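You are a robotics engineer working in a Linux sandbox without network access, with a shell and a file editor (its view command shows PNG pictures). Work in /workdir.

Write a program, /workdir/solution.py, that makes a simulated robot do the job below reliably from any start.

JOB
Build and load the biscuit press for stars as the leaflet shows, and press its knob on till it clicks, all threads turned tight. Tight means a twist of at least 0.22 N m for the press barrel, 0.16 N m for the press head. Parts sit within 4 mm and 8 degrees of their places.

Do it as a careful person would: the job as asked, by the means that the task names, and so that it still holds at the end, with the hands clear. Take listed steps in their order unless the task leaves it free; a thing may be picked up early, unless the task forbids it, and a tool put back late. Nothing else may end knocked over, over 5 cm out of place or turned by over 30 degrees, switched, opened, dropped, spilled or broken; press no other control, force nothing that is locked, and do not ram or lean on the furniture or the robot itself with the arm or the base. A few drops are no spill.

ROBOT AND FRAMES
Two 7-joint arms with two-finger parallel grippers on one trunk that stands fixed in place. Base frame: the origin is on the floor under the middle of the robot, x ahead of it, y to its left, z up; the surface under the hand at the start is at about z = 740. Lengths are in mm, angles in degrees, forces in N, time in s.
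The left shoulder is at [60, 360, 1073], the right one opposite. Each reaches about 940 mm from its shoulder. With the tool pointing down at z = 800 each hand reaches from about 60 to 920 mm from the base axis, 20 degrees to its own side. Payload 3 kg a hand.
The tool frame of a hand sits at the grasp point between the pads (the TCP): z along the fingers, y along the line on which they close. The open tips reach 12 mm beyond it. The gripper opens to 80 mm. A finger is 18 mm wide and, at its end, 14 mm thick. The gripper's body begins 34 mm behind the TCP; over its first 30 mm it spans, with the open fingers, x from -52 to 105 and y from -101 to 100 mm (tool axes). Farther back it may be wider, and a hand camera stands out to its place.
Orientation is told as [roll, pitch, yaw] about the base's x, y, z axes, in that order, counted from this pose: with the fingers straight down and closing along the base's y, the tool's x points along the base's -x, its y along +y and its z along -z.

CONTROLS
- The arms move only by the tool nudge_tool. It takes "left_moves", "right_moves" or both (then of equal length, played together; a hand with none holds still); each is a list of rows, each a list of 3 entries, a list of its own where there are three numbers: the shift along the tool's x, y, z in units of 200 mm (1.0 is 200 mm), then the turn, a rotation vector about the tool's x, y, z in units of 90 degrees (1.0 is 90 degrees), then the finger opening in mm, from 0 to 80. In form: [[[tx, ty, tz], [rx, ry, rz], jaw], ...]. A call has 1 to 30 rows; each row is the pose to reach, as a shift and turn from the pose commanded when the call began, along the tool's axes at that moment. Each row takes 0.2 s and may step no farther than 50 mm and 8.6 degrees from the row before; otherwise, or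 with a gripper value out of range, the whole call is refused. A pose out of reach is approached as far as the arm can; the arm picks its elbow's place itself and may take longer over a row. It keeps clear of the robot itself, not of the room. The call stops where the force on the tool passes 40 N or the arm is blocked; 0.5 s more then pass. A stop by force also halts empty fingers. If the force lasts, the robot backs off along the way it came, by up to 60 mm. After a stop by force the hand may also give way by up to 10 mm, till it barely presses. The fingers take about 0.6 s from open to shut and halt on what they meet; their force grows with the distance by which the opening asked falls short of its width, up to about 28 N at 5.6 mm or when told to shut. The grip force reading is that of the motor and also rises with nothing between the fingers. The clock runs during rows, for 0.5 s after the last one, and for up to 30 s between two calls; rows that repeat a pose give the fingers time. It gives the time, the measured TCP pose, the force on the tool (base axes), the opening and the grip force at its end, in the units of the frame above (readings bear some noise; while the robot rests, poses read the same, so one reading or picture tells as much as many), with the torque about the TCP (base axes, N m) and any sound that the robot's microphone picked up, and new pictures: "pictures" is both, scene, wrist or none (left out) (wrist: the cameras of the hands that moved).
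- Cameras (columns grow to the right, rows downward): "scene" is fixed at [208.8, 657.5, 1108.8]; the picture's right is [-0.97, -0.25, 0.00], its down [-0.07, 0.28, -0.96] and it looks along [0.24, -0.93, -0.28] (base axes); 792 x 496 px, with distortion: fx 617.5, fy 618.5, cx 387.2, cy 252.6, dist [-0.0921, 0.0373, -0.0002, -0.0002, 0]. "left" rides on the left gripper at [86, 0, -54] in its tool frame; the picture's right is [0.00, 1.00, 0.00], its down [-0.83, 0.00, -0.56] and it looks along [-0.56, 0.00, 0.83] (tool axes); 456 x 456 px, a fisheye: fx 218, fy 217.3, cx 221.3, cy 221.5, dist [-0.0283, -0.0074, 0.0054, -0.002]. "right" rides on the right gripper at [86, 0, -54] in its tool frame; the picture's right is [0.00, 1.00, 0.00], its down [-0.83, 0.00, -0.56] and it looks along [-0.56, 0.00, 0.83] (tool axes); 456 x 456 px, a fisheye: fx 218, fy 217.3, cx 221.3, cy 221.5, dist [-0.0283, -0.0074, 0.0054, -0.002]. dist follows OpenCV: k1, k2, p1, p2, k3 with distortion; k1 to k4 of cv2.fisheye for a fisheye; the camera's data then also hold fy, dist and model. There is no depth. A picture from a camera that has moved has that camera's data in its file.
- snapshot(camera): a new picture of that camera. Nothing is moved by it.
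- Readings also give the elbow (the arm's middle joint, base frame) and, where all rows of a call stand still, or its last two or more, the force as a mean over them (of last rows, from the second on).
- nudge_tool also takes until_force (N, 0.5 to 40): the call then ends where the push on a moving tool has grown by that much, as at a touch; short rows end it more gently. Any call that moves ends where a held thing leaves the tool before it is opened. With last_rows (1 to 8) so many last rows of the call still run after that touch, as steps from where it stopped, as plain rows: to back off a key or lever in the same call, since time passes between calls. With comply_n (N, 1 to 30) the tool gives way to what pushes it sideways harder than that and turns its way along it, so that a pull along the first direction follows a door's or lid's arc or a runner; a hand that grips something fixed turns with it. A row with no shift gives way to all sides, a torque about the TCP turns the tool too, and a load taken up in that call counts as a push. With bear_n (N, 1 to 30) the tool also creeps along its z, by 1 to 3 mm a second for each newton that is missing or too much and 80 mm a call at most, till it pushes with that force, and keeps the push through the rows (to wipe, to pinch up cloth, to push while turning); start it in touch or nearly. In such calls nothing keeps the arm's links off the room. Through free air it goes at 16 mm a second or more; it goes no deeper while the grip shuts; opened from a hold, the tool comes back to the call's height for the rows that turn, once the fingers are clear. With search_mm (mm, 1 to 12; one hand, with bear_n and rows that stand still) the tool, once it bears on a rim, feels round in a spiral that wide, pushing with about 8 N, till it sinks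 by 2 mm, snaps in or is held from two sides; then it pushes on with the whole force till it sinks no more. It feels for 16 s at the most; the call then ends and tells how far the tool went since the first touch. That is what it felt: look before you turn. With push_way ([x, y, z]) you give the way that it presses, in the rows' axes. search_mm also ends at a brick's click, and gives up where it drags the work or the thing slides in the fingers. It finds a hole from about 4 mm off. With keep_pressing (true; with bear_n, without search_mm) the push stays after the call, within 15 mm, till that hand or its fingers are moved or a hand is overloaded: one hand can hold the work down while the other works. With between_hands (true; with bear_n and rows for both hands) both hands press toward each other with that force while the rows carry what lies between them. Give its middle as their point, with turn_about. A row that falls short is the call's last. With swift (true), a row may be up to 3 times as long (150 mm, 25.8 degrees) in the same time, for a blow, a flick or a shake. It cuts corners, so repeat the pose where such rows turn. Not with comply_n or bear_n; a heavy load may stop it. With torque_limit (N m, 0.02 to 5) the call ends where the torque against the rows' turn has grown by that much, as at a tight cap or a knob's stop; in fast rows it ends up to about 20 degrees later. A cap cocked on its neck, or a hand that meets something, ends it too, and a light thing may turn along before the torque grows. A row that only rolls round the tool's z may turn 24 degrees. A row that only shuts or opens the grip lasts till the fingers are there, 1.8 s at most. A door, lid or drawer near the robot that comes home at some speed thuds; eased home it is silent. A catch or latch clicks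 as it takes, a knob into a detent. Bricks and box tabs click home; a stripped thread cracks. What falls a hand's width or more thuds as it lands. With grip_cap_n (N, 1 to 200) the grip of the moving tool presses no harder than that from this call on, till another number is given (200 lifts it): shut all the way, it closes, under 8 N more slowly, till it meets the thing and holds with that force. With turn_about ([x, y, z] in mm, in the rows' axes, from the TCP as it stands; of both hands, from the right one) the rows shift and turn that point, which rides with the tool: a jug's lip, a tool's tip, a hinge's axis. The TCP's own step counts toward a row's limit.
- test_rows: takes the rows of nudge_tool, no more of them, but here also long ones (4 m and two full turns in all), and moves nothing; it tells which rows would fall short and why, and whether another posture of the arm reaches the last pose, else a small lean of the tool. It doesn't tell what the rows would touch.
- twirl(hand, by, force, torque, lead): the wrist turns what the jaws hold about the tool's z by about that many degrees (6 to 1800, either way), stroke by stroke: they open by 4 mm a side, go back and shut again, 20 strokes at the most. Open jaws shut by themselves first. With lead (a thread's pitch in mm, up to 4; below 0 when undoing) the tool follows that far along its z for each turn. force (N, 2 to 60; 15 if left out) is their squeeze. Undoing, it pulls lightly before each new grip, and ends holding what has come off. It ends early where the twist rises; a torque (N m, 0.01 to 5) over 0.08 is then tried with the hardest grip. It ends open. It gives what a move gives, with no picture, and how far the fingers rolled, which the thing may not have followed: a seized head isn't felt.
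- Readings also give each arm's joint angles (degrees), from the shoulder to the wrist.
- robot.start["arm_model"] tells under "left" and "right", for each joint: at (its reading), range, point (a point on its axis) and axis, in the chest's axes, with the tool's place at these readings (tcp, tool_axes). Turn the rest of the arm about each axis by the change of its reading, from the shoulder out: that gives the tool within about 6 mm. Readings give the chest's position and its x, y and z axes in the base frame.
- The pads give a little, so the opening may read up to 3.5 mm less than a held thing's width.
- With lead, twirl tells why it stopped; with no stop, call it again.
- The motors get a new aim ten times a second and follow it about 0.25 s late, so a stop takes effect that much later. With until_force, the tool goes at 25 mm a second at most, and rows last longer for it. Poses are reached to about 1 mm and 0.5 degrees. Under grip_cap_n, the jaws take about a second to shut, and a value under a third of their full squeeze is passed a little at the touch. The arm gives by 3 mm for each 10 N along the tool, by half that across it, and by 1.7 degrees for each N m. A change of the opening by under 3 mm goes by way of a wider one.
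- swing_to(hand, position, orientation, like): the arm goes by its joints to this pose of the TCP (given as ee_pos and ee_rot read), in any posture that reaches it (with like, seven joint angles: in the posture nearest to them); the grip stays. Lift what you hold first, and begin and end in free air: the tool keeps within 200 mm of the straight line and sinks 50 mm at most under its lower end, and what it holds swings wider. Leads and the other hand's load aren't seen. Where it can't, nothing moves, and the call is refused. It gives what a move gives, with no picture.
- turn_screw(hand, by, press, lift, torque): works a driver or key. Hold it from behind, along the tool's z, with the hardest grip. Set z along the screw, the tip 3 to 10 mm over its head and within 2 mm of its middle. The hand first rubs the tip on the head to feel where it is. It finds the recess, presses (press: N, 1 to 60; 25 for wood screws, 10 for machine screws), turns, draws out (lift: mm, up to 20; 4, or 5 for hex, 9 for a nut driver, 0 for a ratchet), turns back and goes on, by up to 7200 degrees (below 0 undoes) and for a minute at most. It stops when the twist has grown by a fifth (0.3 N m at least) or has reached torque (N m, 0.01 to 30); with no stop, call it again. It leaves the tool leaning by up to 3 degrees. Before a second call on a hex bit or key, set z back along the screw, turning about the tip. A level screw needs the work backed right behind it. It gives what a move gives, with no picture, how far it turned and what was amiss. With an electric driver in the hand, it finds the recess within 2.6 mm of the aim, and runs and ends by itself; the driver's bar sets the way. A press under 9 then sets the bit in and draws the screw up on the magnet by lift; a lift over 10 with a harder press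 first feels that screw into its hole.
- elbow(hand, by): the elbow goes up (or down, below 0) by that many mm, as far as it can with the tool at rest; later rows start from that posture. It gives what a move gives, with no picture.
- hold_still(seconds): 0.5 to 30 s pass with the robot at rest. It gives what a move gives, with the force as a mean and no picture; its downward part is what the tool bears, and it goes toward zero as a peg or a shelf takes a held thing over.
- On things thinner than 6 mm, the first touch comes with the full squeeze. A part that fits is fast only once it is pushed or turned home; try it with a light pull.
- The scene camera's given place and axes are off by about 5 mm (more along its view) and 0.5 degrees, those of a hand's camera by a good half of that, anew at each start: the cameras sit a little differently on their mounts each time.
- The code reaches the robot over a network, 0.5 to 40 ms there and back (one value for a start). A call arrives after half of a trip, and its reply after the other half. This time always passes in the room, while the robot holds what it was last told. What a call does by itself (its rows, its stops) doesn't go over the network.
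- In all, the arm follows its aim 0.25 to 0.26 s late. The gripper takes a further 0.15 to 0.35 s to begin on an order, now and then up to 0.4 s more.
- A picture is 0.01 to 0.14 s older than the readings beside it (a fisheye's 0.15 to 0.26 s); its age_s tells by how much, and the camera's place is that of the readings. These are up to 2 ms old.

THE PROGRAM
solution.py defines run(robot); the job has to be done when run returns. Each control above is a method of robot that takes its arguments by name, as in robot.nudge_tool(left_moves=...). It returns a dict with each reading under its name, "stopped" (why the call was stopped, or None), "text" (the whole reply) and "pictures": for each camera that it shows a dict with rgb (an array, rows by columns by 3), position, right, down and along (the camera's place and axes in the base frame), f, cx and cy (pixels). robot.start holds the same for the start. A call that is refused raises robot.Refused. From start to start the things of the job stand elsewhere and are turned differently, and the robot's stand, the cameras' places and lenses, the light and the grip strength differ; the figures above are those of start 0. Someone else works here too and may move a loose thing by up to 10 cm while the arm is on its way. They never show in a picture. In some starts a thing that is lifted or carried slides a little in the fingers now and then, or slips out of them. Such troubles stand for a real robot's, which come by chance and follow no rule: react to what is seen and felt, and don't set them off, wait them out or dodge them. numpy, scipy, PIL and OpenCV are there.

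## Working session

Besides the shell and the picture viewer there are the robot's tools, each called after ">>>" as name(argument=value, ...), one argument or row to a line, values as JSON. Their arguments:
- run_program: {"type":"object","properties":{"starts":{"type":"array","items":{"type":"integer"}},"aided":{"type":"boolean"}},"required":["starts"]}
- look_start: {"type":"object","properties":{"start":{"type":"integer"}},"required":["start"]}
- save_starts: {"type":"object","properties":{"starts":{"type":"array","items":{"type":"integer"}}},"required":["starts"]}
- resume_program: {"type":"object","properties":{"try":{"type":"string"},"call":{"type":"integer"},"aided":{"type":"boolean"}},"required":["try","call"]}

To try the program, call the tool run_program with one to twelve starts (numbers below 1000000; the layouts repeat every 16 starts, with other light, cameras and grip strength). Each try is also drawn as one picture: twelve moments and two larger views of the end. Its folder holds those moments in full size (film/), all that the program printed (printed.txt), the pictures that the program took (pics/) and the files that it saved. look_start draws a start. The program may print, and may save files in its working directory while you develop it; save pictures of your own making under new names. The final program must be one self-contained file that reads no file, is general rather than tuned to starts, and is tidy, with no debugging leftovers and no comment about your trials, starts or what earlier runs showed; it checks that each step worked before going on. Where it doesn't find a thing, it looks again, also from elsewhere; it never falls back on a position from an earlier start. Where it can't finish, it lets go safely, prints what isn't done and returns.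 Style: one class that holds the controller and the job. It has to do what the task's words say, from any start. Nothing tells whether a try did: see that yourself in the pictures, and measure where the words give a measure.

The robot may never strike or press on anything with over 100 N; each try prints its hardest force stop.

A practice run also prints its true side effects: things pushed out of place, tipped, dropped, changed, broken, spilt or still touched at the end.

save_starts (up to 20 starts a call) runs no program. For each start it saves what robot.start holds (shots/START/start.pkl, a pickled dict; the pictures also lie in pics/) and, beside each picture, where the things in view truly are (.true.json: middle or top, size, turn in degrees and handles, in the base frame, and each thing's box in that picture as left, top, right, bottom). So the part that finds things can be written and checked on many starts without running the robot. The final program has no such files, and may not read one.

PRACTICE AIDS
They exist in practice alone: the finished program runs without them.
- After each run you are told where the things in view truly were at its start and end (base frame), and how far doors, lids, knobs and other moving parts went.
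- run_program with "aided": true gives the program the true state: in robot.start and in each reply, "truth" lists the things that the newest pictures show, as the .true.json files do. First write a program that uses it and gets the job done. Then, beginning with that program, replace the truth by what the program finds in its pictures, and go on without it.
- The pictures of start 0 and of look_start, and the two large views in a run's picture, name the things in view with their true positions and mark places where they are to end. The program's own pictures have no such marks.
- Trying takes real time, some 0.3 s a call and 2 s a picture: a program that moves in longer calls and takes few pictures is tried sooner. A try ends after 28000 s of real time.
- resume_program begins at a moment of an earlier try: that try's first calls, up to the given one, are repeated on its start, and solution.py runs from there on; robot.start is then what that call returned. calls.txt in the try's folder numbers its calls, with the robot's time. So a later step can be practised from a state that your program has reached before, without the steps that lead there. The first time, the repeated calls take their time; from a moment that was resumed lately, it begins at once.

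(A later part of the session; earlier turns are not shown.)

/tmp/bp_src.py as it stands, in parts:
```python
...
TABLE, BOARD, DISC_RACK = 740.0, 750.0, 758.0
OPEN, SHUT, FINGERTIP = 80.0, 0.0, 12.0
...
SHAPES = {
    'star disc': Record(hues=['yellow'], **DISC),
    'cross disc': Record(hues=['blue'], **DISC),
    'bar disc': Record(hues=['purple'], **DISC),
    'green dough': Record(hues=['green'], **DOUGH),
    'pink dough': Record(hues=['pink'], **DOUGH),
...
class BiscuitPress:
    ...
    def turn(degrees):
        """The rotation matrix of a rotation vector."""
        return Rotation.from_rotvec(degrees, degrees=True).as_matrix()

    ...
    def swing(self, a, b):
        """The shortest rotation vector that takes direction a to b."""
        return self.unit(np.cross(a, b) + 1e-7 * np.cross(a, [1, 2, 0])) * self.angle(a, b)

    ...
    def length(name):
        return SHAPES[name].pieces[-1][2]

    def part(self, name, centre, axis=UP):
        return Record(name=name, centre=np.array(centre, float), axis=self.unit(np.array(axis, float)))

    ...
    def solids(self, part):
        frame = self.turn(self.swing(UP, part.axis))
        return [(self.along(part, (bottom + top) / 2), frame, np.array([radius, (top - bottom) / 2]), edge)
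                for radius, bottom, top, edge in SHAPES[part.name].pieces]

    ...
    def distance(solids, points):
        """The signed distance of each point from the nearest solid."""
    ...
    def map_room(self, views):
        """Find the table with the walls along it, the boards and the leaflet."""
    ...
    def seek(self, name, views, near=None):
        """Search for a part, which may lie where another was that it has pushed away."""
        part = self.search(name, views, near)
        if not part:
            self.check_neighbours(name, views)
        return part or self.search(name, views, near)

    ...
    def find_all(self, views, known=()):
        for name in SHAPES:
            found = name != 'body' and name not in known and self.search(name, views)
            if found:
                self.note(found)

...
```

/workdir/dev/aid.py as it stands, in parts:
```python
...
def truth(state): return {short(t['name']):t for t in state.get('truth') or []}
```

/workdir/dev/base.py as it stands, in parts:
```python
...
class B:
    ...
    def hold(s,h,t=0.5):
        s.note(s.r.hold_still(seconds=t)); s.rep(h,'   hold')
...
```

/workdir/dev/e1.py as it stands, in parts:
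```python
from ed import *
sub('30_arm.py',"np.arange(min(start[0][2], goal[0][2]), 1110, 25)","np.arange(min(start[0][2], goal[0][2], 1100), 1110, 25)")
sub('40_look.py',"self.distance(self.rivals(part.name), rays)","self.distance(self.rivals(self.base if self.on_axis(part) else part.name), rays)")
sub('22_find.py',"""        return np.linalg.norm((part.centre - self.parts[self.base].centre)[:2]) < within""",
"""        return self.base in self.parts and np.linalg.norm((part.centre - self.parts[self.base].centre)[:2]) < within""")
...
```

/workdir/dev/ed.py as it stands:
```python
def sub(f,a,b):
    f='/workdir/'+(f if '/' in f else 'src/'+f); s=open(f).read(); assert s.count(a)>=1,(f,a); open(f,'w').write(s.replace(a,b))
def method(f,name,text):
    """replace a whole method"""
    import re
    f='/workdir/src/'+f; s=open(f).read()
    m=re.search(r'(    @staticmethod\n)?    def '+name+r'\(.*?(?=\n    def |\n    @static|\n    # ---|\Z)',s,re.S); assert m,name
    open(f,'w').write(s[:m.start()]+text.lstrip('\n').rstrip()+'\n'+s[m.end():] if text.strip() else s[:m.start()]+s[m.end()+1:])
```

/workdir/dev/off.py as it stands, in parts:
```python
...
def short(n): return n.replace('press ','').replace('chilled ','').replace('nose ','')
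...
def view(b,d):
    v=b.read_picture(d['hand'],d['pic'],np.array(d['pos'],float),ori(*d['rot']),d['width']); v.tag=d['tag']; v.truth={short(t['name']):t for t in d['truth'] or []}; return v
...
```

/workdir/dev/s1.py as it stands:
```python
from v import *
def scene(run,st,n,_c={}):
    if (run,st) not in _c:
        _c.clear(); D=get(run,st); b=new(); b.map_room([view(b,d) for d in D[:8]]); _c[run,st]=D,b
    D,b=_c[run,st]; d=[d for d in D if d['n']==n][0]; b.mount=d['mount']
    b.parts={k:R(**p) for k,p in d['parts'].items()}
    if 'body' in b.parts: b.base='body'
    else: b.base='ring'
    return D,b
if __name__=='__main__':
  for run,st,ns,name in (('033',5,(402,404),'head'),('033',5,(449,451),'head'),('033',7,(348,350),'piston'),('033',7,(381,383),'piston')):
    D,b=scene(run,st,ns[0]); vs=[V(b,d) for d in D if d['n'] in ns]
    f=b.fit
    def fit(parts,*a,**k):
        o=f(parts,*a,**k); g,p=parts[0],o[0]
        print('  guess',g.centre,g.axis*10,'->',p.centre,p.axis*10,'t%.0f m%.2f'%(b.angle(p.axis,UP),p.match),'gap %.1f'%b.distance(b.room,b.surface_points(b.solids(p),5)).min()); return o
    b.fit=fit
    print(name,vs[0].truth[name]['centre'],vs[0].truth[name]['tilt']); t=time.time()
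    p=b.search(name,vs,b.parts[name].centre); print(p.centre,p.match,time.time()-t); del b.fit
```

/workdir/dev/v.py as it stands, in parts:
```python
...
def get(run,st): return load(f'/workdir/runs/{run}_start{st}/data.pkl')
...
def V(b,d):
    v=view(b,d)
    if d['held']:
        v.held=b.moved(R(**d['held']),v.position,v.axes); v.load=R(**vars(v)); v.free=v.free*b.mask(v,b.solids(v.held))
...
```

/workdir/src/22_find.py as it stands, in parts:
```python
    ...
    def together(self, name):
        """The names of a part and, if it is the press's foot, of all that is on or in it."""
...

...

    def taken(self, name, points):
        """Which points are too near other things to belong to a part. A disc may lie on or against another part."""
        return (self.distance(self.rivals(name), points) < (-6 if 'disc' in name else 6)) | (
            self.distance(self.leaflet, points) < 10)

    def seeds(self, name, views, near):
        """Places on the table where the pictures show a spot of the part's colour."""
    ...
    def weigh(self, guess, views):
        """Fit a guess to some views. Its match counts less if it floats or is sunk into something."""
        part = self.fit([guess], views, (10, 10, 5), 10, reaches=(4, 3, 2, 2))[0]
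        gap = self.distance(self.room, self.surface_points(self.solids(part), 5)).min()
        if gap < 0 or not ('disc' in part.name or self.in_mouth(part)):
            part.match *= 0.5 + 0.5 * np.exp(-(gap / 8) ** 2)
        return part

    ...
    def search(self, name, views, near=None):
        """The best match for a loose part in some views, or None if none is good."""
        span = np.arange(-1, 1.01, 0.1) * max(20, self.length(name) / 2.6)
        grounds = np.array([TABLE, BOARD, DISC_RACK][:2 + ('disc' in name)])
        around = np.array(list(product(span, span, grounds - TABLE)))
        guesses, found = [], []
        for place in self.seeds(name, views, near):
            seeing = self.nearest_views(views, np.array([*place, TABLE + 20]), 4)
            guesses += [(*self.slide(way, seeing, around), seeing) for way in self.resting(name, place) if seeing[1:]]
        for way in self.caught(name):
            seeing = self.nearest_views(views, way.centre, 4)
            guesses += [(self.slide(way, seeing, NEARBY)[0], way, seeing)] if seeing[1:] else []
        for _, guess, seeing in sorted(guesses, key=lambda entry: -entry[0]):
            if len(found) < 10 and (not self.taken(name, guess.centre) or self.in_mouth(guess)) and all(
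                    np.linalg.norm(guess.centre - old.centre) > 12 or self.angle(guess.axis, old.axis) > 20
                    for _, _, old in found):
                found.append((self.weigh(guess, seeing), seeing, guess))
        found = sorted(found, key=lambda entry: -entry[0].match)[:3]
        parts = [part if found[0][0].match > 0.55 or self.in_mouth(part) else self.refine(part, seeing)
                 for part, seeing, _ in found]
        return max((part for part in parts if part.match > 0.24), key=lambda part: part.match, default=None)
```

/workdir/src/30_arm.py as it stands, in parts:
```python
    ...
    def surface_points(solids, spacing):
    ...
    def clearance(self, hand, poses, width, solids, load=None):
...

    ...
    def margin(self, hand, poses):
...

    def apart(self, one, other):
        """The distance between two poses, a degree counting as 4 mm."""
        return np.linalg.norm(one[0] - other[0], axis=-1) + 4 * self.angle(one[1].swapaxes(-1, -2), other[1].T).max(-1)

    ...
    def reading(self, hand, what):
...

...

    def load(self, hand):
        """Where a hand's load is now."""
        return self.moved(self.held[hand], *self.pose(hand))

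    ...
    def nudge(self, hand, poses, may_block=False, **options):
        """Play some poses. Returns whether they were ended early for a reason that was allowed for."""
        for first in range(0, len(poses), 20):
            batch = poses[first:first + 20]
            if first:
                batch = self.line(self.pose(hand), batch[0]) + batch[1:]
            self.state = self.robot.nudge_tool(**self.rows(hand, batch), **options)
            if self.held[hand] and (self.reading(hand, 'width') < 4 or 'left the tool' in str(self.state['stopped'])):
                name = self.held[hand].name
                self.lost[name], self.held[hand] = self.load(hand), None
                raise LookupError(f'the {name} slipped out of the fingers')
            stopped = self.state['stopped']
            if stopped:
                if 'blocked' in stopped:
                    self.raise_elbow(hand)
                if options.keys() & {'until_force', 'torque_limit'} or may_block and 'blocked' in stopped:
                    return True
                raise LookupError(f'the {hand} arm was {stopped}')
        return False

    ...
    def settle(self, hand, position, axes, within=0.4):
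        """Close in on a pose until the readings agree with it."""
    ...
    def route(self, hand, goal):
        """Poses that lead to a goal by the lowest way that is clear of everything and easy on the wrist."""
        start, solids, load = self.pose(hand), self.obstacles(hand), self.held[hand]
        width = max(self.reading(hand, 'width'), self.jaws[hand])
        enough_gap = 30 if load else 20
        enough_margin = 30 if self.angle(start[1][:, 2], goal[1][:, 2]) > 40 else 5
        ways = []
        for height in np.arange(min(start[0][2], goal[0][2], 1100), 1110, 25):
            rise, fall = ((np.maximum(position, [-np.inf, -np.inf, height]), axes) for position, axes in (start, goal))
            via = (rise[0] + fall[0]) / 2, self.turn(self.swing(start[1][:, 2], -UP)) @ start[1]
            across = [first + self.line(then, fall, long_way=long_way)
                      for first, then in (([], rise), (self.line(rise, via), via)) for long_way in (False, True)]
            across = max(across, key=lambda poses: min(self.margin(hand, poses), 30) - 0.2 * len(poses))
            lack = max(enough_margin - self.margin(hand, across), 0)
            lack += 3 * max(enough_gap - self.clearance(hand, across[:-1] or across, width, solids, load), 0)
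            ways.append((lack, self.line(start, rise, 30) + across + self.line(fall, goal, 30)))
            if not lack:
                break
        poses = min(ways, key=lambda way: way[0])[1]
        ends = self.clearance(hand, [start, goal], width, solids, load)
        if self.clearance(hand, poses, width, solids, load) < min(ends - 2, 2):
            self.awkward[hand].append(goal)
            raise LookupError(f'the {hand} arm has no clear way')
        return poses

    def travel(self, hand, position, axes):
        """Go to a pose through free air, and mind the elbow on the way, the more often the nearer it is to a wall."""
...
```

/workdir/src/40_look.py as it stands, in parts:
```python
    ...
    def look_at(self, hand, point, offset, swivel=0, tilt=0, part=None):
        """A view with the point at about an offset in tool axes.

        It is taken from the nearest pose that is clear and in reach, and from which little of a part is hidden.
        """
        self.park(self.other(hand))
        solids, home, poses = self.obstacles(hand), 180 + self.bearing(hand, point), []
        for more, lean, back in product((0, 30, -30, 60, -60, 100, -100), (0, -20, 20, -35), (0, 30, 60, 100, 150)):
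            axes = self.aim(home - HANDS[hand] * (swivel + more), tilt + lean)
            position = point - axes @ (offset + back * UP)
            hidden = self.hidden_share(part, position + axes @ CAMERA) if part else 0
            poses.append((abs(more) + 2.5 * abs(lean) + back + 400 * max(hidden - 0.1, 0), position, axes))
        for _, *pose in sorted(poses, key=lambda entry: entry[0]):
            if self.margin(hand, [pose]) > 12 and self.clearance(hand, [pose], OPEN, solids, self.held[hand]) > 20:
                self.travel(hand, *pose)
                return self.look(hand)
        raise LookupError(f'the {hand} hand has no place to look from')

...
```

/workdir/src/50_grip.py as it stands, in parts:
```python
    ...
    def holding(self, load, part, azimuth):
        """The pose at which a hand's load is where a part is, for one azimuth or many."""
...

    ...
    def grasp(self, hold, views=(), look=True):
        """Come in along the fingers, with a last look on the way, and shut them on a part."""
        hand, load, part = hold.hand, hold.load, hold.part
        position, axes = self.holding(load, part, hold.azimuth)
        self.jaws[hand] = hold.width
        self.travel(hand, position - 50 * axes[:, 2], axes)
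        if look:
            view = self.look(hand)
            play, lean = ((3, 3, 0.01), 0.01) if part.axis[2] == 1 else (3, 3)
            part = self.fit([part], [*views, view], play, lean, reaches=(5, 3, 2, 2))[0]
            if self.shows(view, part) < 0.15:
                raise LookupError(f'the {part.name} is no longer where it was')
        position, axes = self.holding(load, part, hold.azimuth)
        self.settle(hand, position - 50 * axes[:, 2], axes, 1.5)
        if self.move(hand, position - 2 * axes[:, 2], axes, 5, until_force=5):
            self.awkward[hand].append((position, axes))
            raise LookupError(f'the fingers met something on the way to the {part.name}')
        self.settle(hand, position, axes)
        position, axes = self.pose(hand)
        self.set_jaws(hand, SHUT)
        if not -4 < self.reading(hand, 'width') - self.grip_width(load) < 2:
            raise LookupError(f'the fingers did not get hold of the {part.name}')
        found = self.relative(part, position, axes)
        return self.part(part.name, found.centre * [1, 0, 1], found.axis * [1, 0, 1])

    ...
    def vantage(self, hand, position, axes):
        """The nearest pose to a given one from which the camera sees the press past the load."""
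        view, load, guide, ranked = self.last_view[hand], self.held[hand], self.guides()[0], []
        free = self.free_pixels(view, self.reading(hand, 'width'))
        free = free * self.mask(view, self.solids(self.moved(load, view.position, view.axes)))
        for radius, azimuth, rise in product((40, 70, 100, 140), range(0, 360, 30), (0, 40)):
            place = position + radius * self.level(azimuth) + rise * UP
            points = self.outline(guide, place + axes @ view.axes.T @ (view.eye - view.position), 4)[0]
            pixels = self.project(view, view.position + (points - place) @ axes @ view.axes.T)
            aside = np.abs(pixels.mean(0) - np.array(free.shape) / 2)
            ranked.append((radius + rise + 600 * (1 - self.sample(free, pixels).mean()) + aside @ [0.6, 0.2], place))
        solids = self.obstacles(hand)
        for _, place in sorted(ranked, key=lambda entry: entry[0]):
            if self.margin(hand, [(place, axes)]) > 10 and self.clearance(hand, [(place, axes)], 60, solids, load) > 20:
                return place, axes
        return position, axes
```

```bash
cd /workdir/dev; python3 - <<'E'
from v import *
D=get('038',179)
for d in D:
    if 330<d['n']<500:
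        t={short(t['name']):t for t in d['truth'] or []}
        print(d['n'],d['tag'][-30:],d['hand'],np.round(d['pos']),d['width'],'ring',t.get('ring',{}).get('centre'),{k:np.round(v['centre']).tolist() for k,v in d['parts'].items() if k in('body','piston','knob')})
E
awk '/add PISTON/{f=1} /add HEAD/{exit} f' ../runs/038_start179/log.txt | cut -c1-170 | tail -22;  python3 v.py 038 179 410:@body 412:@body 417:@body 423:@body 468 480
```

```text
331 /add/grasp right [426. -99. 863.] 33.6 ring [600.0, 19.0, 752.0] {'knob': [586.0, -75.0, 760.0], 'piston': [416.0, -107.0, 788.0], 'body': [598.0, 19.0, 802.0]}
345 /add/locate right [412. -56. 987.] 12.9 ring [600.0, 19.0, 752.0] {'knob': [586.0, -75.0, 760.0], 'body': [598.0, 19.0, 802.0], 'piston': [417.0, -107.0, 788.0]}
347 /add/locate right [ 464. -129.  987.] 12.9 ring [600.0, 19.0, 752.0] {'knob': [586.0, -75.0, 760.0], 'body': [598.0, 19.0, 802.0], 'piston': [417.0, -107.0, 788.0]}
349 /add/locate right [478. -90. 832.] 12.9 ring [600.0, 19.0, 752.0] {'knob': [586.0, -75.0, 760.0], 'body': [598.0, 19.0, 802.0], 'piston': [476.0, -142.0, 758.0]}
351 /add/locate right [ 518. -170.  830.] 12.9 ring [600.0, 19.0, 752.0] {'knob': [586.0, -75.0, 760.0], 'body': [598.0, 19.0, 802.0], 'piston': [476.0, -142.0, 758.0]}
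354 /add/grasp right [ 485. -166.  814.] 34.0 ring [600.0, 19.0, 752.0] {'knob': [586.0, -75.0, 760.0], 'body': [598.0, 19.0, 802.0], 'piston': [474.0, -142.0, 760.0]}
366 /add/hover/check_load right [ 532. -108.  949.] 10.1 ring [600.0, 19.0, 752.0] {'knob': [586.0, -75.0, 760.0], 'body': [598.0, 19.0, 802.0]}
382 /add/inspect right [594.  72. 986.] 23.2 ring [600.0, 19.0, 752.0] {'knob': [586.0, -75.0, 760.0], 'body': [599.0, 20.0, 802.0], 'piston': [522.0, 46.0, 882.0]}
384 /add/inspect right [645.  -2. 985.] 23.2 ring [600.0, 19.0, 752.0] {'knob': [586.0, -75.0, 760.0], 'body': [599.0, 20.0, 802.0], 'piston': [522.0, 46.0, 882.0]}
386 /add/inspect right [668.  69. 925.] 23.2 ring [600.0, 19.0, 752.0] {'knob': [586.0, -75.0, 760.0], 'body': [599.0, 20.0, 802.0], 'piston': [522.0, 46.0, 882.0]}
389 /add/locate right [ 457. -170.  832.] 23.2 ring [600.0, 19.0, 752.0] {'knob': [586.0, -75.0, 760.0], 'body': [599.0, 20.0, 802.0], 'piston': [522.0, 46.0, 882.0]}
391 /add/locate right [ 488. -255.  831.] 23.2 ring [600.0, 19.0, 752.0] {'knob': [586.0, -75.0, 760.0], 'body': [599.0, 20.0, 802.0], 'piston': [522.0, 46.0, 882.0]}
393 /add/grasp right [ 492. -202.  802.] 79.5 ring [600.0, 19.0, 752.0] {'knob': [586.0, -75.0, 760.0], 'body': [599.0, 20.0, 802.0], 'piston': [522.0, 46.0, 882.0]}
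410 /add/locate right [584. -52. 917.] 13.0 ring [600.0, 19.0, 752.0] {'knob': [586.0, -75.0, 760.0], 'body': [599.0, 20.0, 802.0], 'piston': [522.0, 46.0, 882.0]}
412 /add/locate right [ 649. -129.  916.] 13.0 ring [600.0, 19.0, 752.0] {'knob': [586.0, -75.0, 760.0], 'body': [599.0, 20.0, 802.0], 'piston': [522.0, 46.0, 882.0]}
414 /add/locate right [594.   2. 924.] 13.0 ring [600.0, 19.0, 752.0] {'knob': [586.0, -75.0, 760.0], 'body': [599.0, 20.0, 802.0], 'piston': [522.0, 46.0, 882.0]}
417 /add/locate right [619. -94. 823.] 13.0 ring [600.0, 19.0, 752.0] {'knob': [586.0, -75.0, 760.0], 'body': [599.0, 20.0, 802.0], 'piston': [522.0, 46.0, 882.0]}
420 /add/rearrange/locate right [574.   9. 926.] 13.0 ring [600.0, 19.0, 752.0] {'knob': [578.0, -42.0, 754.0], 'body': [599.0, 20.0, 802.0], 'piston': [522.0, 46.0, 882.0]}
423 /add/rearrange/locate right [620. -59. 832.] 13.0 ring [600.0, 19.0, 752.0] {'knob': [578.0, -42.0, 754.0], 'body': [599.0, 20.0, 802.0], 'piston': [522.0, 46.0, 882.0]}
428 /add/rearrange/grasp left [562. -52. 806.] 57.8 ring [600.0, 19.0, 752.0] {'knob': [579.0, -42.0, 756.0], 'body': [599.0, 20.0, 802.0], 'piston': [522.0, 46.0, 882.0]}
441 rearrange/hand_over/check_load left [498.   2. 960.] 34.8 ring [600.0, 19.0, 752.0] {'body': [599.0, 20.0, 802.0], 'piston': [522.0, 46.0, 882.0]}
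454 /rearrange/set_down/check_load right [440.  20. 804.] 34.7 ring [600.0, 19.0, 752.0] {'body': [599.0, 20.0, 802.0], 'piston': [522.0, 46.0, 882.0]}
462 /add/locate right [645.   2. 886.] 47.6 ring [600.0, 19.0, 752.0] {'body': [599.0, 20.0, 802.0], 'piston': [522.0, 46.0, 882.0], 'knob': [440.0, 21.0, 755.0]}
464 /add/locate right [620. -95. 825.] 47.6 ring [600.0, 19.0, 752.0] {'body': [599.0, 20.0, 802.0], 'piston': [522.0, 46.0, 882.0], 'knob': [440.0, 21.0, 755.0]}
468 /add/rearrange/grasp right [632. -52. 810.] 79.5 ring [600.0, 19.0, 752.0] {'body': [599.0, 20.0, 802.0], 'piston': [522.0, 46.0, 882.0], 'knob': [440.0, 21.0, 755.0]}
474 /add/locate right [576. -40. 826.] 79.5 ring [595.0, 20.0, 752.0] {'body': [599.0, 20.0, 802.0], 'piston': [522.0, 46.0, 882.0], 'knob': [440.0, 21.0, 755.0]}
478 /add/locate right [618. -96. 821.] 79.5 ring [595.0, 20.0, 752.0] {'body': [599.0, 20.0, 802.0], 'piston': [522.0, 46.0, 882.0], 'knob': [440.0, 21.0, 755.0]}
480 /add/rearrange/grasp right [620. -44. 811.] 79.5 ring [595.0, 20.0, 752.0] {'body': [595.0, 21.0, 803.0], 'piston': [522.0, 46.0, 882.0], 'knob': [440.0, 21.0, 755.0]}
486 /add/locate right [645.   1. 881.] 79.5 ring [611.0, 24.0, 752.0] {'body': [595.0, 21.0, 803.0], 'piston': [522.0, 46.0, 882.0], 'knob': [440.0, 21.0, 755.0]}
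488 /add/locate right [618. -96. 821.] 79.5 ring [611.0, 24.0, 752.0] {'body': [595.0, 21.0, 803.0], 'piston': [522.0, 46.0, 882.0], 'knob': [440.0, 21.0, 755.0]}
490 /add/rearrange/grasp right [621. -46. 810.] 79.5 ring [611.0, 24.0, 752.0] {'body': [595.0, 21.0, 803.0], 'piston': [522.0, 46.0, 882.0], 'knob': [440.0, 21.0, 755.0]}
 323   544 add PISTON
 329   556   locate piston [ 416.  -107.2  788.5] m0.52 [-1.   0.8  0.5] t1/0
 329   556   plan_pick right c14 az220 slant15 w34
 337   590   grasp right c14 az220 slant15 w34 w10.6
   DROP piston [ 417.3 -106.9  893.9]
Trying again: the piston was let fall
 343   598 add PISTON
 351   610   locate piston [ 474.5 -142.5  759.9] m0.42 [-1.5  1.5  1.9] t93/94
 351   610   plan_pick right c91 az300 slant75 w34
 361   637   grasp right c91 az300 slant75 w34 w10.1
       slid [0.4 0.3 2.2] 0.2
 366   648   check_load load [-0.7  2.2 -3. ] t0/1
       sight body [0.3 1.2 0. ] 0.37
 366   648   hover right c4 az120 slant75 w24 press [-1.2  1.5  0. ] t0/0
 368   655   lower foot 128.7 aim err [-0.2  0.1] F[0.  0.3 0.2] M[ 0. -4.  0.]
 375   665   lower foot 91.6 aim err [ 0.3 -0.4] F[-0.4 -0.2  0. ] M[ 1. -1.  2.]
       sight body [ 0.2 -0.5 -0. ] 0.42
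       inside 0.89 True
 386   682   inspect piston True press [-1.   0.9  0. ] t0/0 truth ([599.0, 19.0, 882.0], 0)
```

View /tmp/o.png

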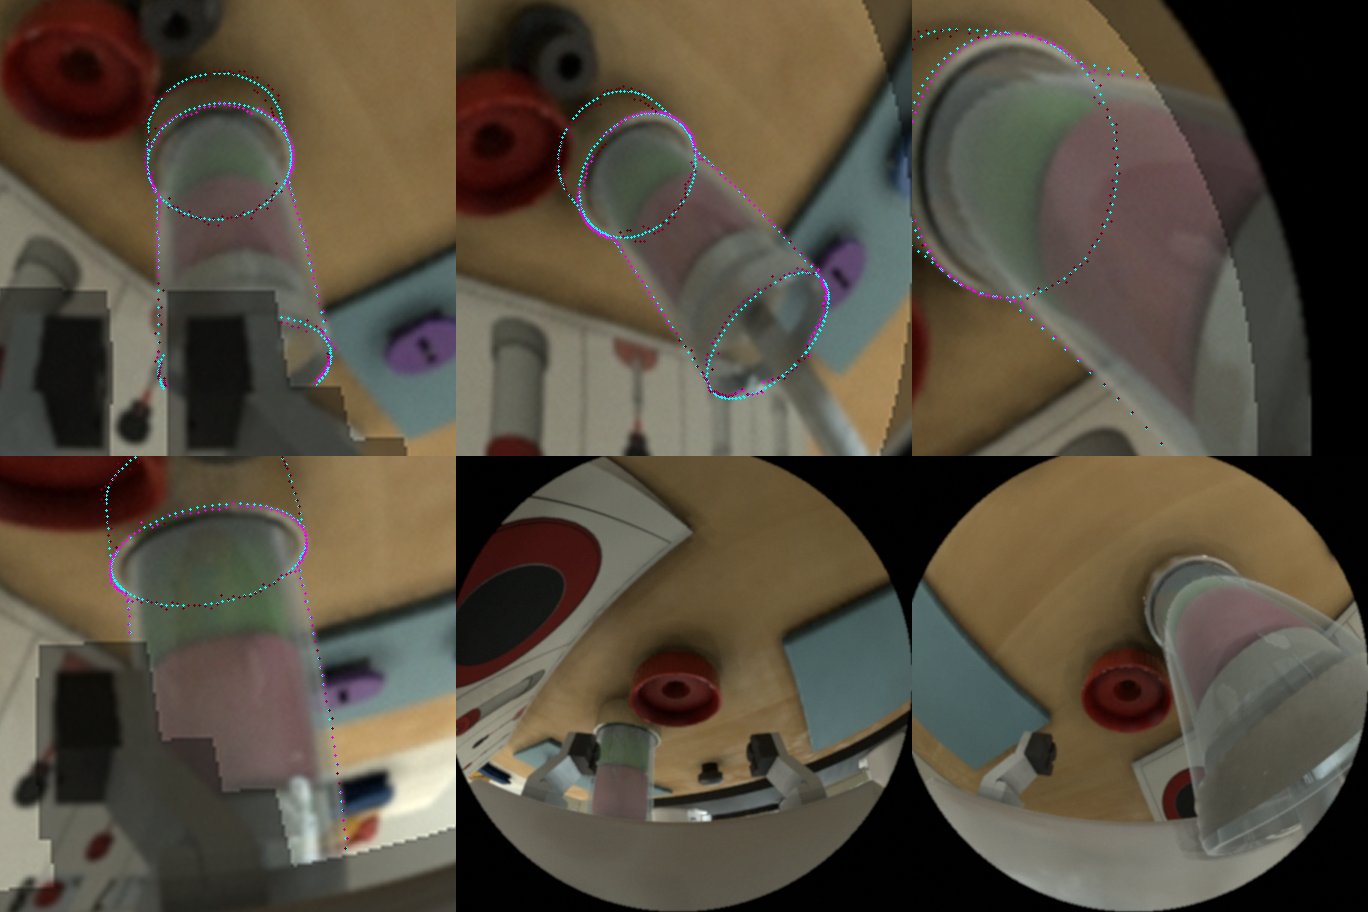

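```bash
cd /workdir/runs; awk '/add BARREL/{f=1} /screw_barrel/{exit} f' 038_start181/log.txt | cut -c1-170; awk '/screw_head/{f=1} f' 038_start181/log.txt | cut -c1-150 | head -16; echo == 183;  awk '/add HEAD/{f=1} /add KNOB/{exit} f' 038_start183/log.txt | cut -c1-150 | grep -v "stroke" | head -30; cd ../dev; python3 - <<'E'
from v import *
D=get('038',181)
last=None
for d in D:
    t={short(t['name']):t for t in d['truth'] or []}
    if 'barrel' in t:
        s=(t['barrel']['centre'],t['barrel']['tilt'],t['barrel']['yaw'])
        if s!=last: print(d['n'],d['tag'][-25:],s,d['parts'].get('barrel',{}).get('axis'))
        last=s
E
```

```text
  94   178 add BARREL
  98   183   locate barrel [ 580.7 -121.8  804.5] m0.38 [-0.3  1.2 -0.5] t1/0
  98   183   plan_pick right c7 az200 slant0 w72
 107   200   grasp right c7 az200 slant0 w72 w49.5
   DROP barrel [643.8 -25.  862.1]
Trying again: the barrel was let fall
 113   209 add BARREL
       sight ring [0.4 0.7 0. ] 0.44
       on top [-0.5 -0.3] -1.1 4 0.13
 117   215   inspect barrel False press [0.  0.2 0. ] t0/0 truth ([515.0, -1.0, 765.0], 90)
 125   226   locate barrel [513.4  -1.2 765.1] m0.57 [-1.6 -0.2  0.1] t90/90
 125   226   plan_pick right c36 az80 slant-45 w72
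 136   251   grasp right c36 az80 slant-45 w72 w49.3
       slid [-1.4  0.9 -5.6] 0.13
 141   260   check_load load [ 0.7 -1.  -0.1] t0/179
       sight ring [-0.9  1.2  0. ] 0.48
 141   260   hover right c1 az250 slant-45 w62 press [-0.9  1.5  0. ] t0/0
 143   266   lower foot 28.7 aim err [-0.7 -1.9] F[-0.2 -0.7  0.6] M[ 0. -4. -1.]
 145   268   lower foot 24.4 aim err [-1.4  0. ] F[ 0.7 -0.2  0.6] M[-1. -1.  2.]
       gauge -0.4
 146   269   gauge load err in tool [ 0.7 -0.7  0. ]
 152   274   lower foot 24.0 aim err [-1.   0.8] F[-1.  -0.3 -0.1] M[ 4. -3.  3.]
       slid [-0.3  1.2  0.2] 0.26
 156   278   check_load load [-0.8  0.8  0.2] t0/179
       sight ring [-0.1 -0.6  0. ] 0.51
 156   278   hover right c1 az250 slant-45 w62 press [-1.   0.9  0. ] t0/0
 158   284   lower foot 28.6 aim err [0.4 0.3] F[-0.2  0.2 -1.1] M[2. 1. 1.]
 160   287   lower foot 24.2 aim err [ 0.1 -0.1] F[ 0.1  1.1 -0.3] M[ 4.  3. -1.]
       gauge -0.2
 161   288   gauge load err in tool [-0.5  1.9  0.5]
 167   293   lower foot 20.4 aim err [1.  0.3] F[ 0. -1. -1.] M[0. 2. 2.]
       sight ring [-0.6 -0.6  0. ] 0.33
       on top [-1.4 -0.4] 5.5 3 0.44
 175   304   inspect barrel True press [-1.6  0.2  0. ] t0/0 truth ([628.0, 7.0, 815.0], 180)
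 487   837 screw_head 
 500   858   grasp left c17 az-75 slant88 w80 w49.4
 509   871   grasp  w57.1
 512   878   stroke 158->63 went 95 z873.4 F[2.4 2.  4.3] Mz 0.06 -0.05
 523   895   stroke 158->63 went 95 z872.9 F[1.8 3.8 3.8] Mz 0.10 -0.10
 532   911   stroke 158->63 went 95 z872.2 F[2.1 2.6 4.4] Mz 0.06 -0.06
 539   927   stroke 158->63 went 95 z871.5 F[3.5 1.6 4.5] Mz 0.02 -0.09
 548   943   stroke 158->63 went 95 z870.0 F[ 3.2 -2.4  6.2] Mz 0.01 -0.11
 557   959   stroke 158->63 went 95 z870.1 F[2.6 2.  7.9] Mz 0.09 -0.09
 566   976   stroke 158->63 went 95 z869.4 F[2.8 0.4 6.6] Mz 0.09 -0.10
 574   991   stroke 158->63 went 94 z868.7 F[4.8 1.1 3. ] Mz 0.03 -0.06
 581  1006   stroke 158->63 went 95 z867.6 F[2.2 1.7 7.7] Mz 0.02 -0.03
 589  1021   stroke 158->63 went 95 z865.6 F[4.6 3.2 5.6] Mz -0.01 -0.05
 596  1036   stroke 158->63 went 95 z866.0 F[ 4.1 -0.2  4.4] Mz 0.01 -0.01
Trying again: the head does not get tight
 600  1043 screw_head 
== 183
 437   797 add HEAD
 442   805   locate head [ 524.7 -315.5  762.1] m0.75 [ 1.7  1.5 -0.9] t1/0
 442   805   plan_pick right c69 az190 slant45 w80
 451   835   grasp right c69 az190 slant45 w80 w56.2
       slid [-0.9 -0.5  1.6] 0.55
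 455   844   check_load load [ 1.   0.7 -2.3] t0/0
       sight body [ 0.1 -0.2  0. ] 0.48
 455   844   hover right c26 az250 slant45 w70 press [0.5 0.7 0. ] t0/0
 457   850   lower foot 196.7 aim err [-0.3  0.1] F[-0.3  0.1 -0.8] M[1. 1. 3.]
 465   866   lower foot 116.3 aim err [-0.4  0.1] F[ 0.4 -0.3 -0.2] M[ 1. -3. -4.]
       sight head [ 0.4 -0.  -0. ] 0.55
       on top [0.4 0.3] 4.4 1 0.68
 473   878   inspect head True press [0.8 0.7 0. ] t0/0 truth ([599.0, -119.0, 871.0], 0)
 473   878 screw_head 
 485   898   grasp left c19 az-85 slant88 w80 w49.0
 494   911   grasp  w56.9
 565  1036   tighten turned 733
       sight head [ 2.3  2.7 -0. ] 0.19
       on top [3.4 2.5] -1.2 1 0.66
Trying again: the head is not right down
 578  1059 screw_head 
       sight head [ 1.   1.5 -0. ] 0.3
       on top [2.3 1.1] -1.2 1 0.66
 595  1085   grasp left c22 az-85 slant88 w80 w48.2
 605  1099   grasp  w56.8
 610  1103   tighten turned 4
       sight head [-0.3  0.7 -0. ] 0.52
       on top [0.2 0.3] -1.7 1 0.64
3 /take_stock/survey ([581.0, -123.0, 805.0], 0, -85.0) None
115 /add/inspect ([515.0, -1.0, 765.0], 90, -11.0) [0. 0. 1.]
141 /add/hover/check_load ([663.0, -11.0, 887.0], 179, 125.0) None
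156 /add/hover/check_load ([662.0, -12.0, 888.0], 179, 124.0) None
173 /add/inspect ([628.0, 7.0, 815.0], 180, 124.0) [0. 0. 1.]
248 /screw_barrel/check_load ([627.0, 5.0, 880.0], 179, -161.0) None
256 /screw_barrel/grasp ([627.0, 6.0, 878.0], 179, -161.0) None
277 arrel/set_down/check_load ([625.0, 6.0, 841.0], 180, -167.0) None
285 /screw_barrel ([627.0, 9.0, 809.0], 180, -167.0) None
503 /screw_head/grasp ([628.0, 9.0, 809.0], 180, -167.0) None
607 /screw_head ([627.0, 8.0, 809.0], 180, -168.0) None
625 /screw_head/grasp ([626.0, 8.0, 809.0], 180, -169.0) None
740 /screw_head ([626.0, 8.0, 809.0], 180, -174.0) None
758 /screw_head/grasp ([625.0, 8.0, 809.0], 180, -174.0) None
885 /screw_head ([625.0, 7.0, 809.0], 180, -176.0) None
902 /screw_head/grasp ([624.0, 7.0, 809.0], 180, -176.0) None
1023 /screw_head ([624.0, 7.0, 809.0], 180, -177.0) None
1040 /screw_head/grasp ([623.0, 7.0, 809.0], 180, -177.0) None
1166 /screw_head ([622.0, 6.0, 809.0], 180, -178.0) None
1296 /screw_head ([621.0, 5.0, 809.0], 180, -178.0) None
1423 /screw_head ([620.0, 4.0, 809.0], 180, -177.0) None
1441 /screw_head/grasp ([620.0, 5.0, 809.0], 180, -177.0) None
```

```bash
cd /workdir/runs; awk '/screw_head/{f=1} f' 038_start181/log.txt | cut -c1-120 | sed -n 17,36p; grep heard 038_start181/log.txt | head; awk '/screw_barrel/{f=1} /add GREEN/{exit} f' 038_start181/log.txt | cut -c1-120; cd ../dev; python3 - <<'E'
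from v import *
D=get('038',181)
last=None
for d in D:
    t={short(t['name']):t for t in d['truth'] or []}
    if 'head' in t and d['n']>440:
        s=(t['head']['centre'],t['head']['tilt'],t['head']['yaw'],t['head']['foot_top_z'])
        if s!=last: print(d['n'],d['tag'][-25:],s)
        last=s
E
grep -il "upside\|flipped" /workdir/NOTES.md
```

```text
       sight head [ 0.2 -0.5  0. ] 0.47
       on top [-0.4 -0.7] -0.6 1 0.6
 622  1084   grasp left c20 az-75 slant88 w80 w48.9
 633  1099   grasp  w57.5
 637  1106   stroke 158->63 went 95 z867.3 F[2.4 4.3 8. ] Mz 0.04 -0.14
 648  1124   stroke 158->63 went 95 z867.4 F[-0.4  1.5  7.6] Mz 0.03 -0.05
 655  1139   stroke 158->63 went 95 z866.8 F[4.  3.6 7.4] Mz 0.06 -0.09
 666  1157   stroke 158->63 went 95 z866.4 F[3.6 1.1 6.4] Mz 0.10 -0.09
 675  1173   stroke 158->63 went 95 z864.8 F[2.  1.9 6.2] Mz 0.09 -0.14
 684  1190   stroke 158->63 went 95 z863.8 F[2.7 0.6 4.3] Mz 0.07 -0.10
 692  1205   stroke 158->63 went 95 z862.9 F[ 2.   0.5 10.9] Mz 0.10 -0.03
 703  1224   stroke 158->63 went 95 z862.0 F[5.1 2.8 6.6] Mz 0.01 -0.06
 714  1242   stroke 158->63 went 95 z861.3 F[4.2 1.3 3.4] Mz 0.10 -0.03
 722  1257   stroke 158->63 went 95 z861.7 F[1.8 1.4 3.8] Mz 0.07 -0.06
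 729  1272   stroke 158->63 went 95 z860.2 F[2.9 1.7 8.2] Mz 0.08 -0.11
Trying again: the head does not get tight
 733  1278 screw_head 
       sight head [1.1 1.2 0. ] 0.25
       on top [-1.5 -1.2] -0.2 3 0.58
 755  1319   grasp left c20 az-75 slant88 w80 w48.6
   !! 318 heard: thud
   !! 379 heard: thud
 175   304 screw_barrel 
 186   319   grasp  w49.6
 190   325   stroke 323->193 went 130 z857.8 F[2.4 1.2 8.6] Mz -0.05 -0.01
 199   341   stroke 323->193 went 130 z856.0 F[ 2.6 -1.5  9.6] Mz 0.00 0.01
 212   359   stroke 323->193 went 130 z855.6 F[1.5 0.6 9.7] Mz 0.01 0.00
 224   377   stroke 323->193 went 130 z854.9 F[ 2.4 -1.3 10.2] Mz 0.02 -0.02
 233   393   stroke 323->193 went 130 z853.1 F[1.9 0.9 9.6] Mz 0.01 0.04
 243   409   stroke 323->193 went 130 z851.7 F[ 1.  -0.3  9.1] Mz 0.00 0.00
 244   410   workplace [626.4   7.2 802. ]
       slid [-0.1 -0.  -2. ] 0.45
 248   418   check_load load [-0.9  0.5  1.1] t0/1
 264   438   grasp left c4 az-85 slant75 w80 w57.2
 265   439   stroke 327->326 went 1 z919.6 F[ 2.7 -2.3 -2.5] Mz 0.18 -0.21
 266   440   stroke 327->325 went 1 z920.4 F[ 2.1 -2.6 -5. ] Mz 0.27 -0.27
 267   441   stroke 325->324 went 1 z919.6 F[ 1.3 -2.7 -3. ] Mz 0.31 -0.32
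 268   442   stroke 324->322 went 2 z920.9 F[ 0.3 -1.2 -4.8] Mz 0.18 -0.21
 269   443   stroke 322->320 went 2 z920.4 F[ 0.1 -0.6 -3.6] Mz 0.21 -0.19
 270   444   stroke 320->319 went 1 z920.2 F[-0.5 -2.  -3.6] Mz 0.29 -0.22
 271   445   stroke 319->318 went 1 z920.3 F[-0.8 -0.4 -3.2] Mz 0.44 -0.43
 271   445   tighten turned 9
 275   454 set_down 
       slid [0.9 0.1 0.6] 0.46
 277   456   check_load load [-0.1 -0.2  1.1] t0/0
       sight body [-0.4  1.5 -0. ] 0.43
       on top [-0.7 -0.1] -1.1 2 0.49
450 /add/locate ([603.0, -226.0, 763.0], 0, 175.0, [750.0, 776.0])
469 /add/hover/check_load ([679.0, -78.0, 975.0], 1, 135.0, [962.0, 988.0])
485 /add/inspect ([628.0, 9.0, 865.0], 0, 135.0, [852.0, 878.0])
607 /screw_head ([627.0, 8.0, 865.0], 0, 162.0, [852.0, 878.0])
625 /screw_head/grasp ([626.0, 8.0, 865.0], 0, 162.0, [852.0, 878.0])
740 /screw_head ([625.0, 8.0, 865.0], 0, -158.0, [852.0, 878.0])
885 /screw_head ([624.0, 7.0, 865.0], 0, -123.0, [852.0, 878.0])
1023 /screw_head ([623.0, 7.0, 865.0], 0, -85.0, [852.0, 878.0])
1040 /screw_head/grasp ([622.0, 7.0, 865.0], 0, -85.0, [852.0, 878.0])
1166 /screw_head ([622.0, 6.0, 865.0], 0, -43.0, [852.0, 878.0])
1296 /screw_head ([621.0, 5.0, 865.0], 0, -2.0, [852.0, 878.0])
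1423 /screw_head ([620.0, 4.0, 865.0], 0, 76.0, [852.0, 878.0])
```

```bash
cd /workdir; cat > solution.py <<'E'
import numpy as np, cv2
def run(robot):
    s=robot.start; print(s['left_ee_pos'],s['left_ee_rot'],s['left_width'])
    s=robot.nudge_tool(left_moves=[[[0,0,k*10/200],[0,0,0],58] for k in (1,2,3)])
    for i in range(12):
        s=robot.nudge_tool(left_moves=[[[0,0,2/200],[0,0,0],58]]*3)
        print(s['left_ee_pos'],s['left_contact_force'],s['left_moment'],s['left_width'],s['stopped'])
        if np.linalg.norm(s['left_contact_force'])>8: break
    s=robot.nudge_tool(left_moves=[[[0,0,0],[0,0,0],58]],pictures='both')
    for k,p in s['pictures'].items(): cv2.imwrite(f'my_{k}.png',p['rgb'][...,::-1])
E
```

```text
(no output)
```

>>> resume_program(
  try="038_start188",
  call=590,
  aided=true,
)

```text
start 188: the program ran to its end; ended at 1116 s after 12 calls; force stops 0; side effects: press board a is still touched; press green was dropped, not set down; press pink was dropped, not set down; picture: runs/039_start188/film.png
truly, at the start (base frame, mm): nose ring middle [620.0, -4.0, 752.0], turned 46.0 degrees; star disc middle [440.0, 263.0, 761.0], turned 90.0 degrees; chilled green dough middle [637.0, 448.0, 760.0], turned -177.0 degrees; chilled pink dough middle [669.0, 162.0, 760.0], turned -136.0 degrees; press piston middle [429.0, -175.0, 798.0], turned 105.0 degrees; press barrel middle [491.0, -98.0, 805.0], turned -179.0 degrees; press head middle [462.0, 23.0, 753.0], turned -55.0 degrees; press knob middle [545.0, 169.0, 755.0], turned 78.0 degrees; bar disc middle [620.0, 263.0, 761.0], turned 90.0 degrees; cross disc middle [530.0, 263.0, 761.0], turned 90.0 degrees; parts board middle [509.0, -183.0, 745.0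], turned -91.0 degrees; disc board middle [530.0, 305.0, 749.0], turned -90.0 degrees; press leaflet middle [819.0, 55.0, 873.0], turned -89.0 degrees
truly, at the end (base frame, mm): nose ring middle [618.0, -3.0, 752.0], turned 119.0 degrees; chilled green dough middle [619.0, -4.0, 774.0], turned 71.0 degrees; chilled pink dough middle [618.0, -3.0, 814.0], turned 173.0 degrees; press piston middle [619.0, -3.0, 882.0], turned 104.0 degrees; press barrel middle [618.0, -3.0, 809.0], turned -112.0 degrees; press head middle [618.0, -3.0, 865.0], turned -35.0 degrees; press knob middle [620.0, 192.0, 755.0], turned 135.0 degrees; bar disc middle [620.0, 263.0, 761.0], turned 90.0 degrees; cross disc middle [530.0, 263.0, 761.0], turned 90.0 degrees; disc board middle [530.0, 305.0, 749.0], turned -90.0 degrees; press leaflet middle [819.0, 55.0, 873.0], turned -89.0 degrees; parts board middle [509.0, -183.0, 745.0], turned -91.0 degrees
[618.5, 193.0, 808.2] [1.1, -0.8, -127.2] 57.8
[617.9, 193.2, 776.0] [-0.4, 0.5, 0.3] [-0.02, 0.0, 0.03] 57.8 None
[618.1, 192.3, 774.2] [1.0, 0.1, 0.0] [-0.01, 0.02, -0.03] 57.8 None
[618.9, 193.6, 772.1] [0.1, -0.6, 0.4] [-0.01, -0.02, -0.02] 57.8 None
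[618.1, 192.2, 770.2] [0.8, -0.6, 0.0] [0.04, 0.02, -0.01] 57.8 None
[618.3, 192.2, 768.8] [1.0, -0.9, 0.4] [-0.01, 0.02, 0.03] 57.8 None
[618.2, 192.2, 766.4] [-0.1, -0.2, -0.6] [0.0, 0.05, 0.0] 57.8 None
[618.2, 192.4, 764.5] [-0.5, 0.4, 0.2] [0.0, 0.02, 0.02] 57.8 None
[618.3, 192.6, 763.1] [0.1, -1.3, 2.2] [0.08, 0.06, -0.01] 58.1 None
[618.5, 192.5, 762.8] [-0.8, -1.5, 7.6] [0.18, 0.22, 0.06] 57.9 None
[618.6, 192.4, 762.6] [-1.8, -0.4, 12.0] [0.34, 0.33, 0.06] 58.3 None
```

```bash
cd /workdir/dev; cat > /tmp/e.py <<'E'
from ed import *
# 1 grip follows the corrected part without spinning
sub('50_grip.py','''        position, axes = self.holding(load, part, hold.azimuth)
        self.settle(hand, position - 50 * axes[:, 2], axes, 1.5)
''','''        axes = self.turn(self.swing(hold.part.axis, part.axis)) @ axes
        position = part.centre - axes @ load.centre
        self.settle(hand, position - 50 * axes[:, 2], axes, 1.5)
''')
# 2 real jaw width
sub('30_arm.py','''    def load(self, hand):''','''    def width(self, hand):
        """The opening that the fingers have or are about to have."""
        return max(float(self.reading(hand, 'width')), self.jaws[hand])

    def load(self, hand):''')
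sub('30_arm.py','''        width = max(self.reading(hand, 'width'), self.jaws[hand])
        enough_gap = 30 if load else 20
''','''        width, enough_gap = self.width(hand), 30 if load else 20
''')
sub('40_look.py','''        for _, *pose in sorted(poses, key=lambda entry: entry[0]):
            if self.margin(hand, [pose]) > 12 and self.clearance(hand, [pose], OPEN, solids, self.held[hand]) > 20:
                self.travel(hand, *pose)
''','''        for _, *pose in sorted(poses, key=lambda entry: entry[0]):
            if self.roomy(hand, pose, solids):
                self.travel(hand, *pose)
''')
sub('50_grip.py','''            if self.margin(hand, [(place, axes)]) > 10 and self.clearance(hand, [(place, axes)], 60, solids, load) > 20:
''','''            if self.roomy(hand, (place, axes), solids):
''')
sub('30_arm.py','''    def apart(self, one, other):''','''    def roomy(self, hand, pose, solids):
        """Whether a hand, as it is now, reaches a pose easily and has room there."""
        if self.margin(hand, [pose]) < 12:
            return False
        return all(self.clearance(hand, [pose], width, solids, self.held[hand]) > 20 for width in {self.width(hand), 60})

    def apart(self, one, other):''')
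# 3 no goal inside something
sub('30_arm.py','''        ends = self.clearance(hand, [start, goal], width, solids, load)
        if self.clearance(hand, poses, width, solids, load) < min(ends - 2, 2):
''','''        first, last = (self.clearance(hand, [pose], width, solids, load) for pose in (start, goal))
        if last < -2 or self.clearance(hand, poses, width, solids, load) < min(first - 2, last - 2, 2):
''')
# 4 remember where the arm was stopped
sub('30_arm.py','''                raise LookupError(f'the {hand} arm was {stopped}')''','''                self.awkward[hand].append(batch[-1])
                raise LookupError(f'the {hand} arm was {stopped}')''')
# 5 parts on top of a disc
method('22_find.py','rivals','''
    def rivals(self, name, flat=True):
        """The solids of all the other parts, with or without the flat ones, on which a part may lie."""
        own = self.together(name)
        return [solid for part in self.parts.values() if part.name not in own and (flat or 'disc' not in part.name)
                for solid in self.solids(part)]
''')
method('22_find.py','taken','''
    def taken(self, name, points):
        """Which points are too near other things to belong to a part. A disc may lie on or against another part."""
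        crowded = self.distance(self.rivals(name, flat=False), points) < (-6 if 'disc' in name else 6)
        return crowded | (self.distance(self.leaflet, points) < 10)
''')
sub('22_find.py','''        gap = self.distance(self.room, self.surface_points(self.solids(part), 5)).min()
        if gap < 0 or''','''        points = self.surface_points(self.solids(part), 5)
        gap = self.distance(self.room, points).min()
        gap = min(gap, abs(self.distance(self.rivals(part.name), points).min() - 1))
        if gap < 0 or''')
sub('22_find.py',"np.array([TABLE, BOARD, DISC_RACK][:2 + ('disc' in name)])","np.array([TABLE, BOARD, DISC_RACK + self.length('star disc') * ('disc' not in name)])")
E
PYTHONPATH=. python3 /tmp/e.py; python3 v.py 038 184 | tr ' ' '\n' | awk -F: '$1>330' | tr '\n' ' '; tail -12 ../runs/038_start184/log.txt | cut -c1-160
```

```text
334:surveyR 336:surveyR 338:surveyR 340:surveyR 344:locateL 346:locateL 348:locateL 350:locateL 353:surveyL 355:surveyL 357:surveyL 359:surveyL 363:surveyR 365:surveyR 367:surveyR 369:surveyR 373:locateL 375:locateL 377:locateL 379:locateL  302   530   locate pink dough [603.7 207.4 769.7] m0.78 [-0.3 -0.6 -0.3] t1/0
 302   530   plan_pick left c12 az160 slant0 w63
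 311   553   grasp left c12 az160 slant0 w63 w40.1
   !! 313 heard: thud
   DROP pink dough [638.7  57.5 925.3]
Trying again: the pink dough was let fall
 317   563 add PINK DOUGH
 321   568 survey 
 350   620 survey 
Giving up: the pink dough is nowhere to be seen
Not done: put the pink dough on, put the piston on, put the head on, screw the head tight, put the knob on
DONE
```

```bash
cd /workdir/dev; cat > t1.py <<'E'
from s1 import *
D,b=scene('038',184,320) if any(d['n']==320 for d in get('038',184)) else scene('038',184,[d['n'] for d in get('038',184) if d['n']>317][0])
b.troubles=1
ns=[d['n'] for d in D if 317<d['n']<=340]; print(ns)
vs=[V(b,d) for d in D if d['n'] in ns]
for use,near in ((vs[:2],b.parts['pink dough'].centre),(vs[2:],None)):
    p=b.seek('pink dough',use,near); print(p and (p.centre,p.axis,p.match),[v.truth.get('pink dough',{}).get('centre') for v in use][:2])
E
python3 t1.py; nproc; cat > t3.py <<'E'
from s1 import *
from multiprocessing import Pool
def job(a):
    run,st=a; D=get(run,st); b=new(); vs=[view(b,d) for d in D[:8]]; b.map_room(vs); b.find_all(vs)
    T={}
    for v in vs: T.update(v.truth)
    out=[]
    for n in SHAPES:
        if n=='body' or n not in T: continue
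        if n not in b.parts: out.append(n+' MISSING'); continue
        e=np.linalg.norm(b.parts[n].centre-T[n]['centre'])
        if e>9: out.append('%s %.0f m%.2f'%(n,e,b.parts[n].match))
    return run,st,out
if __name__=='__main__':
    with Pool(4) as p:
        for r in p.imap(job,[('038',s) for s in range(177,189)]+[('037',176),('036',174),('033',14)]+[('034',s) for s in (109,111)]): print(r,flush=True)
E
time OMP_NUM_THREADS=1 python3 t3.py
```

```text
[319, 321, 324, 326, 328, 330, 334, 336, 338, 340]
(array([621.8, 121.9, 784.3]), array([0., 0., 1.]), np.float64(0.7743662275444875)) [[622.0, 123.0, 784.0], [622.0, 123.0, 784.0]]
(array([622.3, 122. , 784.3]), array([-0.,  0.,  1.]), np.float64(0.7341855744502934)) [[622.0, 123.0, 784.0], [622.0, 123.0, 784.0]]
2
('038', 177, ['star disc 11 m0.44', 'cross disc 11 m0.66', 'bar disc 11 m0.75', 'green dough 10 m0.48', 'pink dough 10 m0.50', 'barrel MISSING'])
('038', 178, [])
('038', 179, [])
('038', 180, [])
('038', 181, [])
('038', 182, [])
('038', 183, [])
('038', 184, [])
('038', 185, [])
('038', 186, [])
('038', 187, [])
('038', 188, [])
('037', 176, [])
('036', 174, [])
('033', 14, [])
('034', 109, ['star disc 9 m0.37'])
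('034', 111, [])
real	1m31.707s
user	2m55.945s
sys	0m1.969s
```

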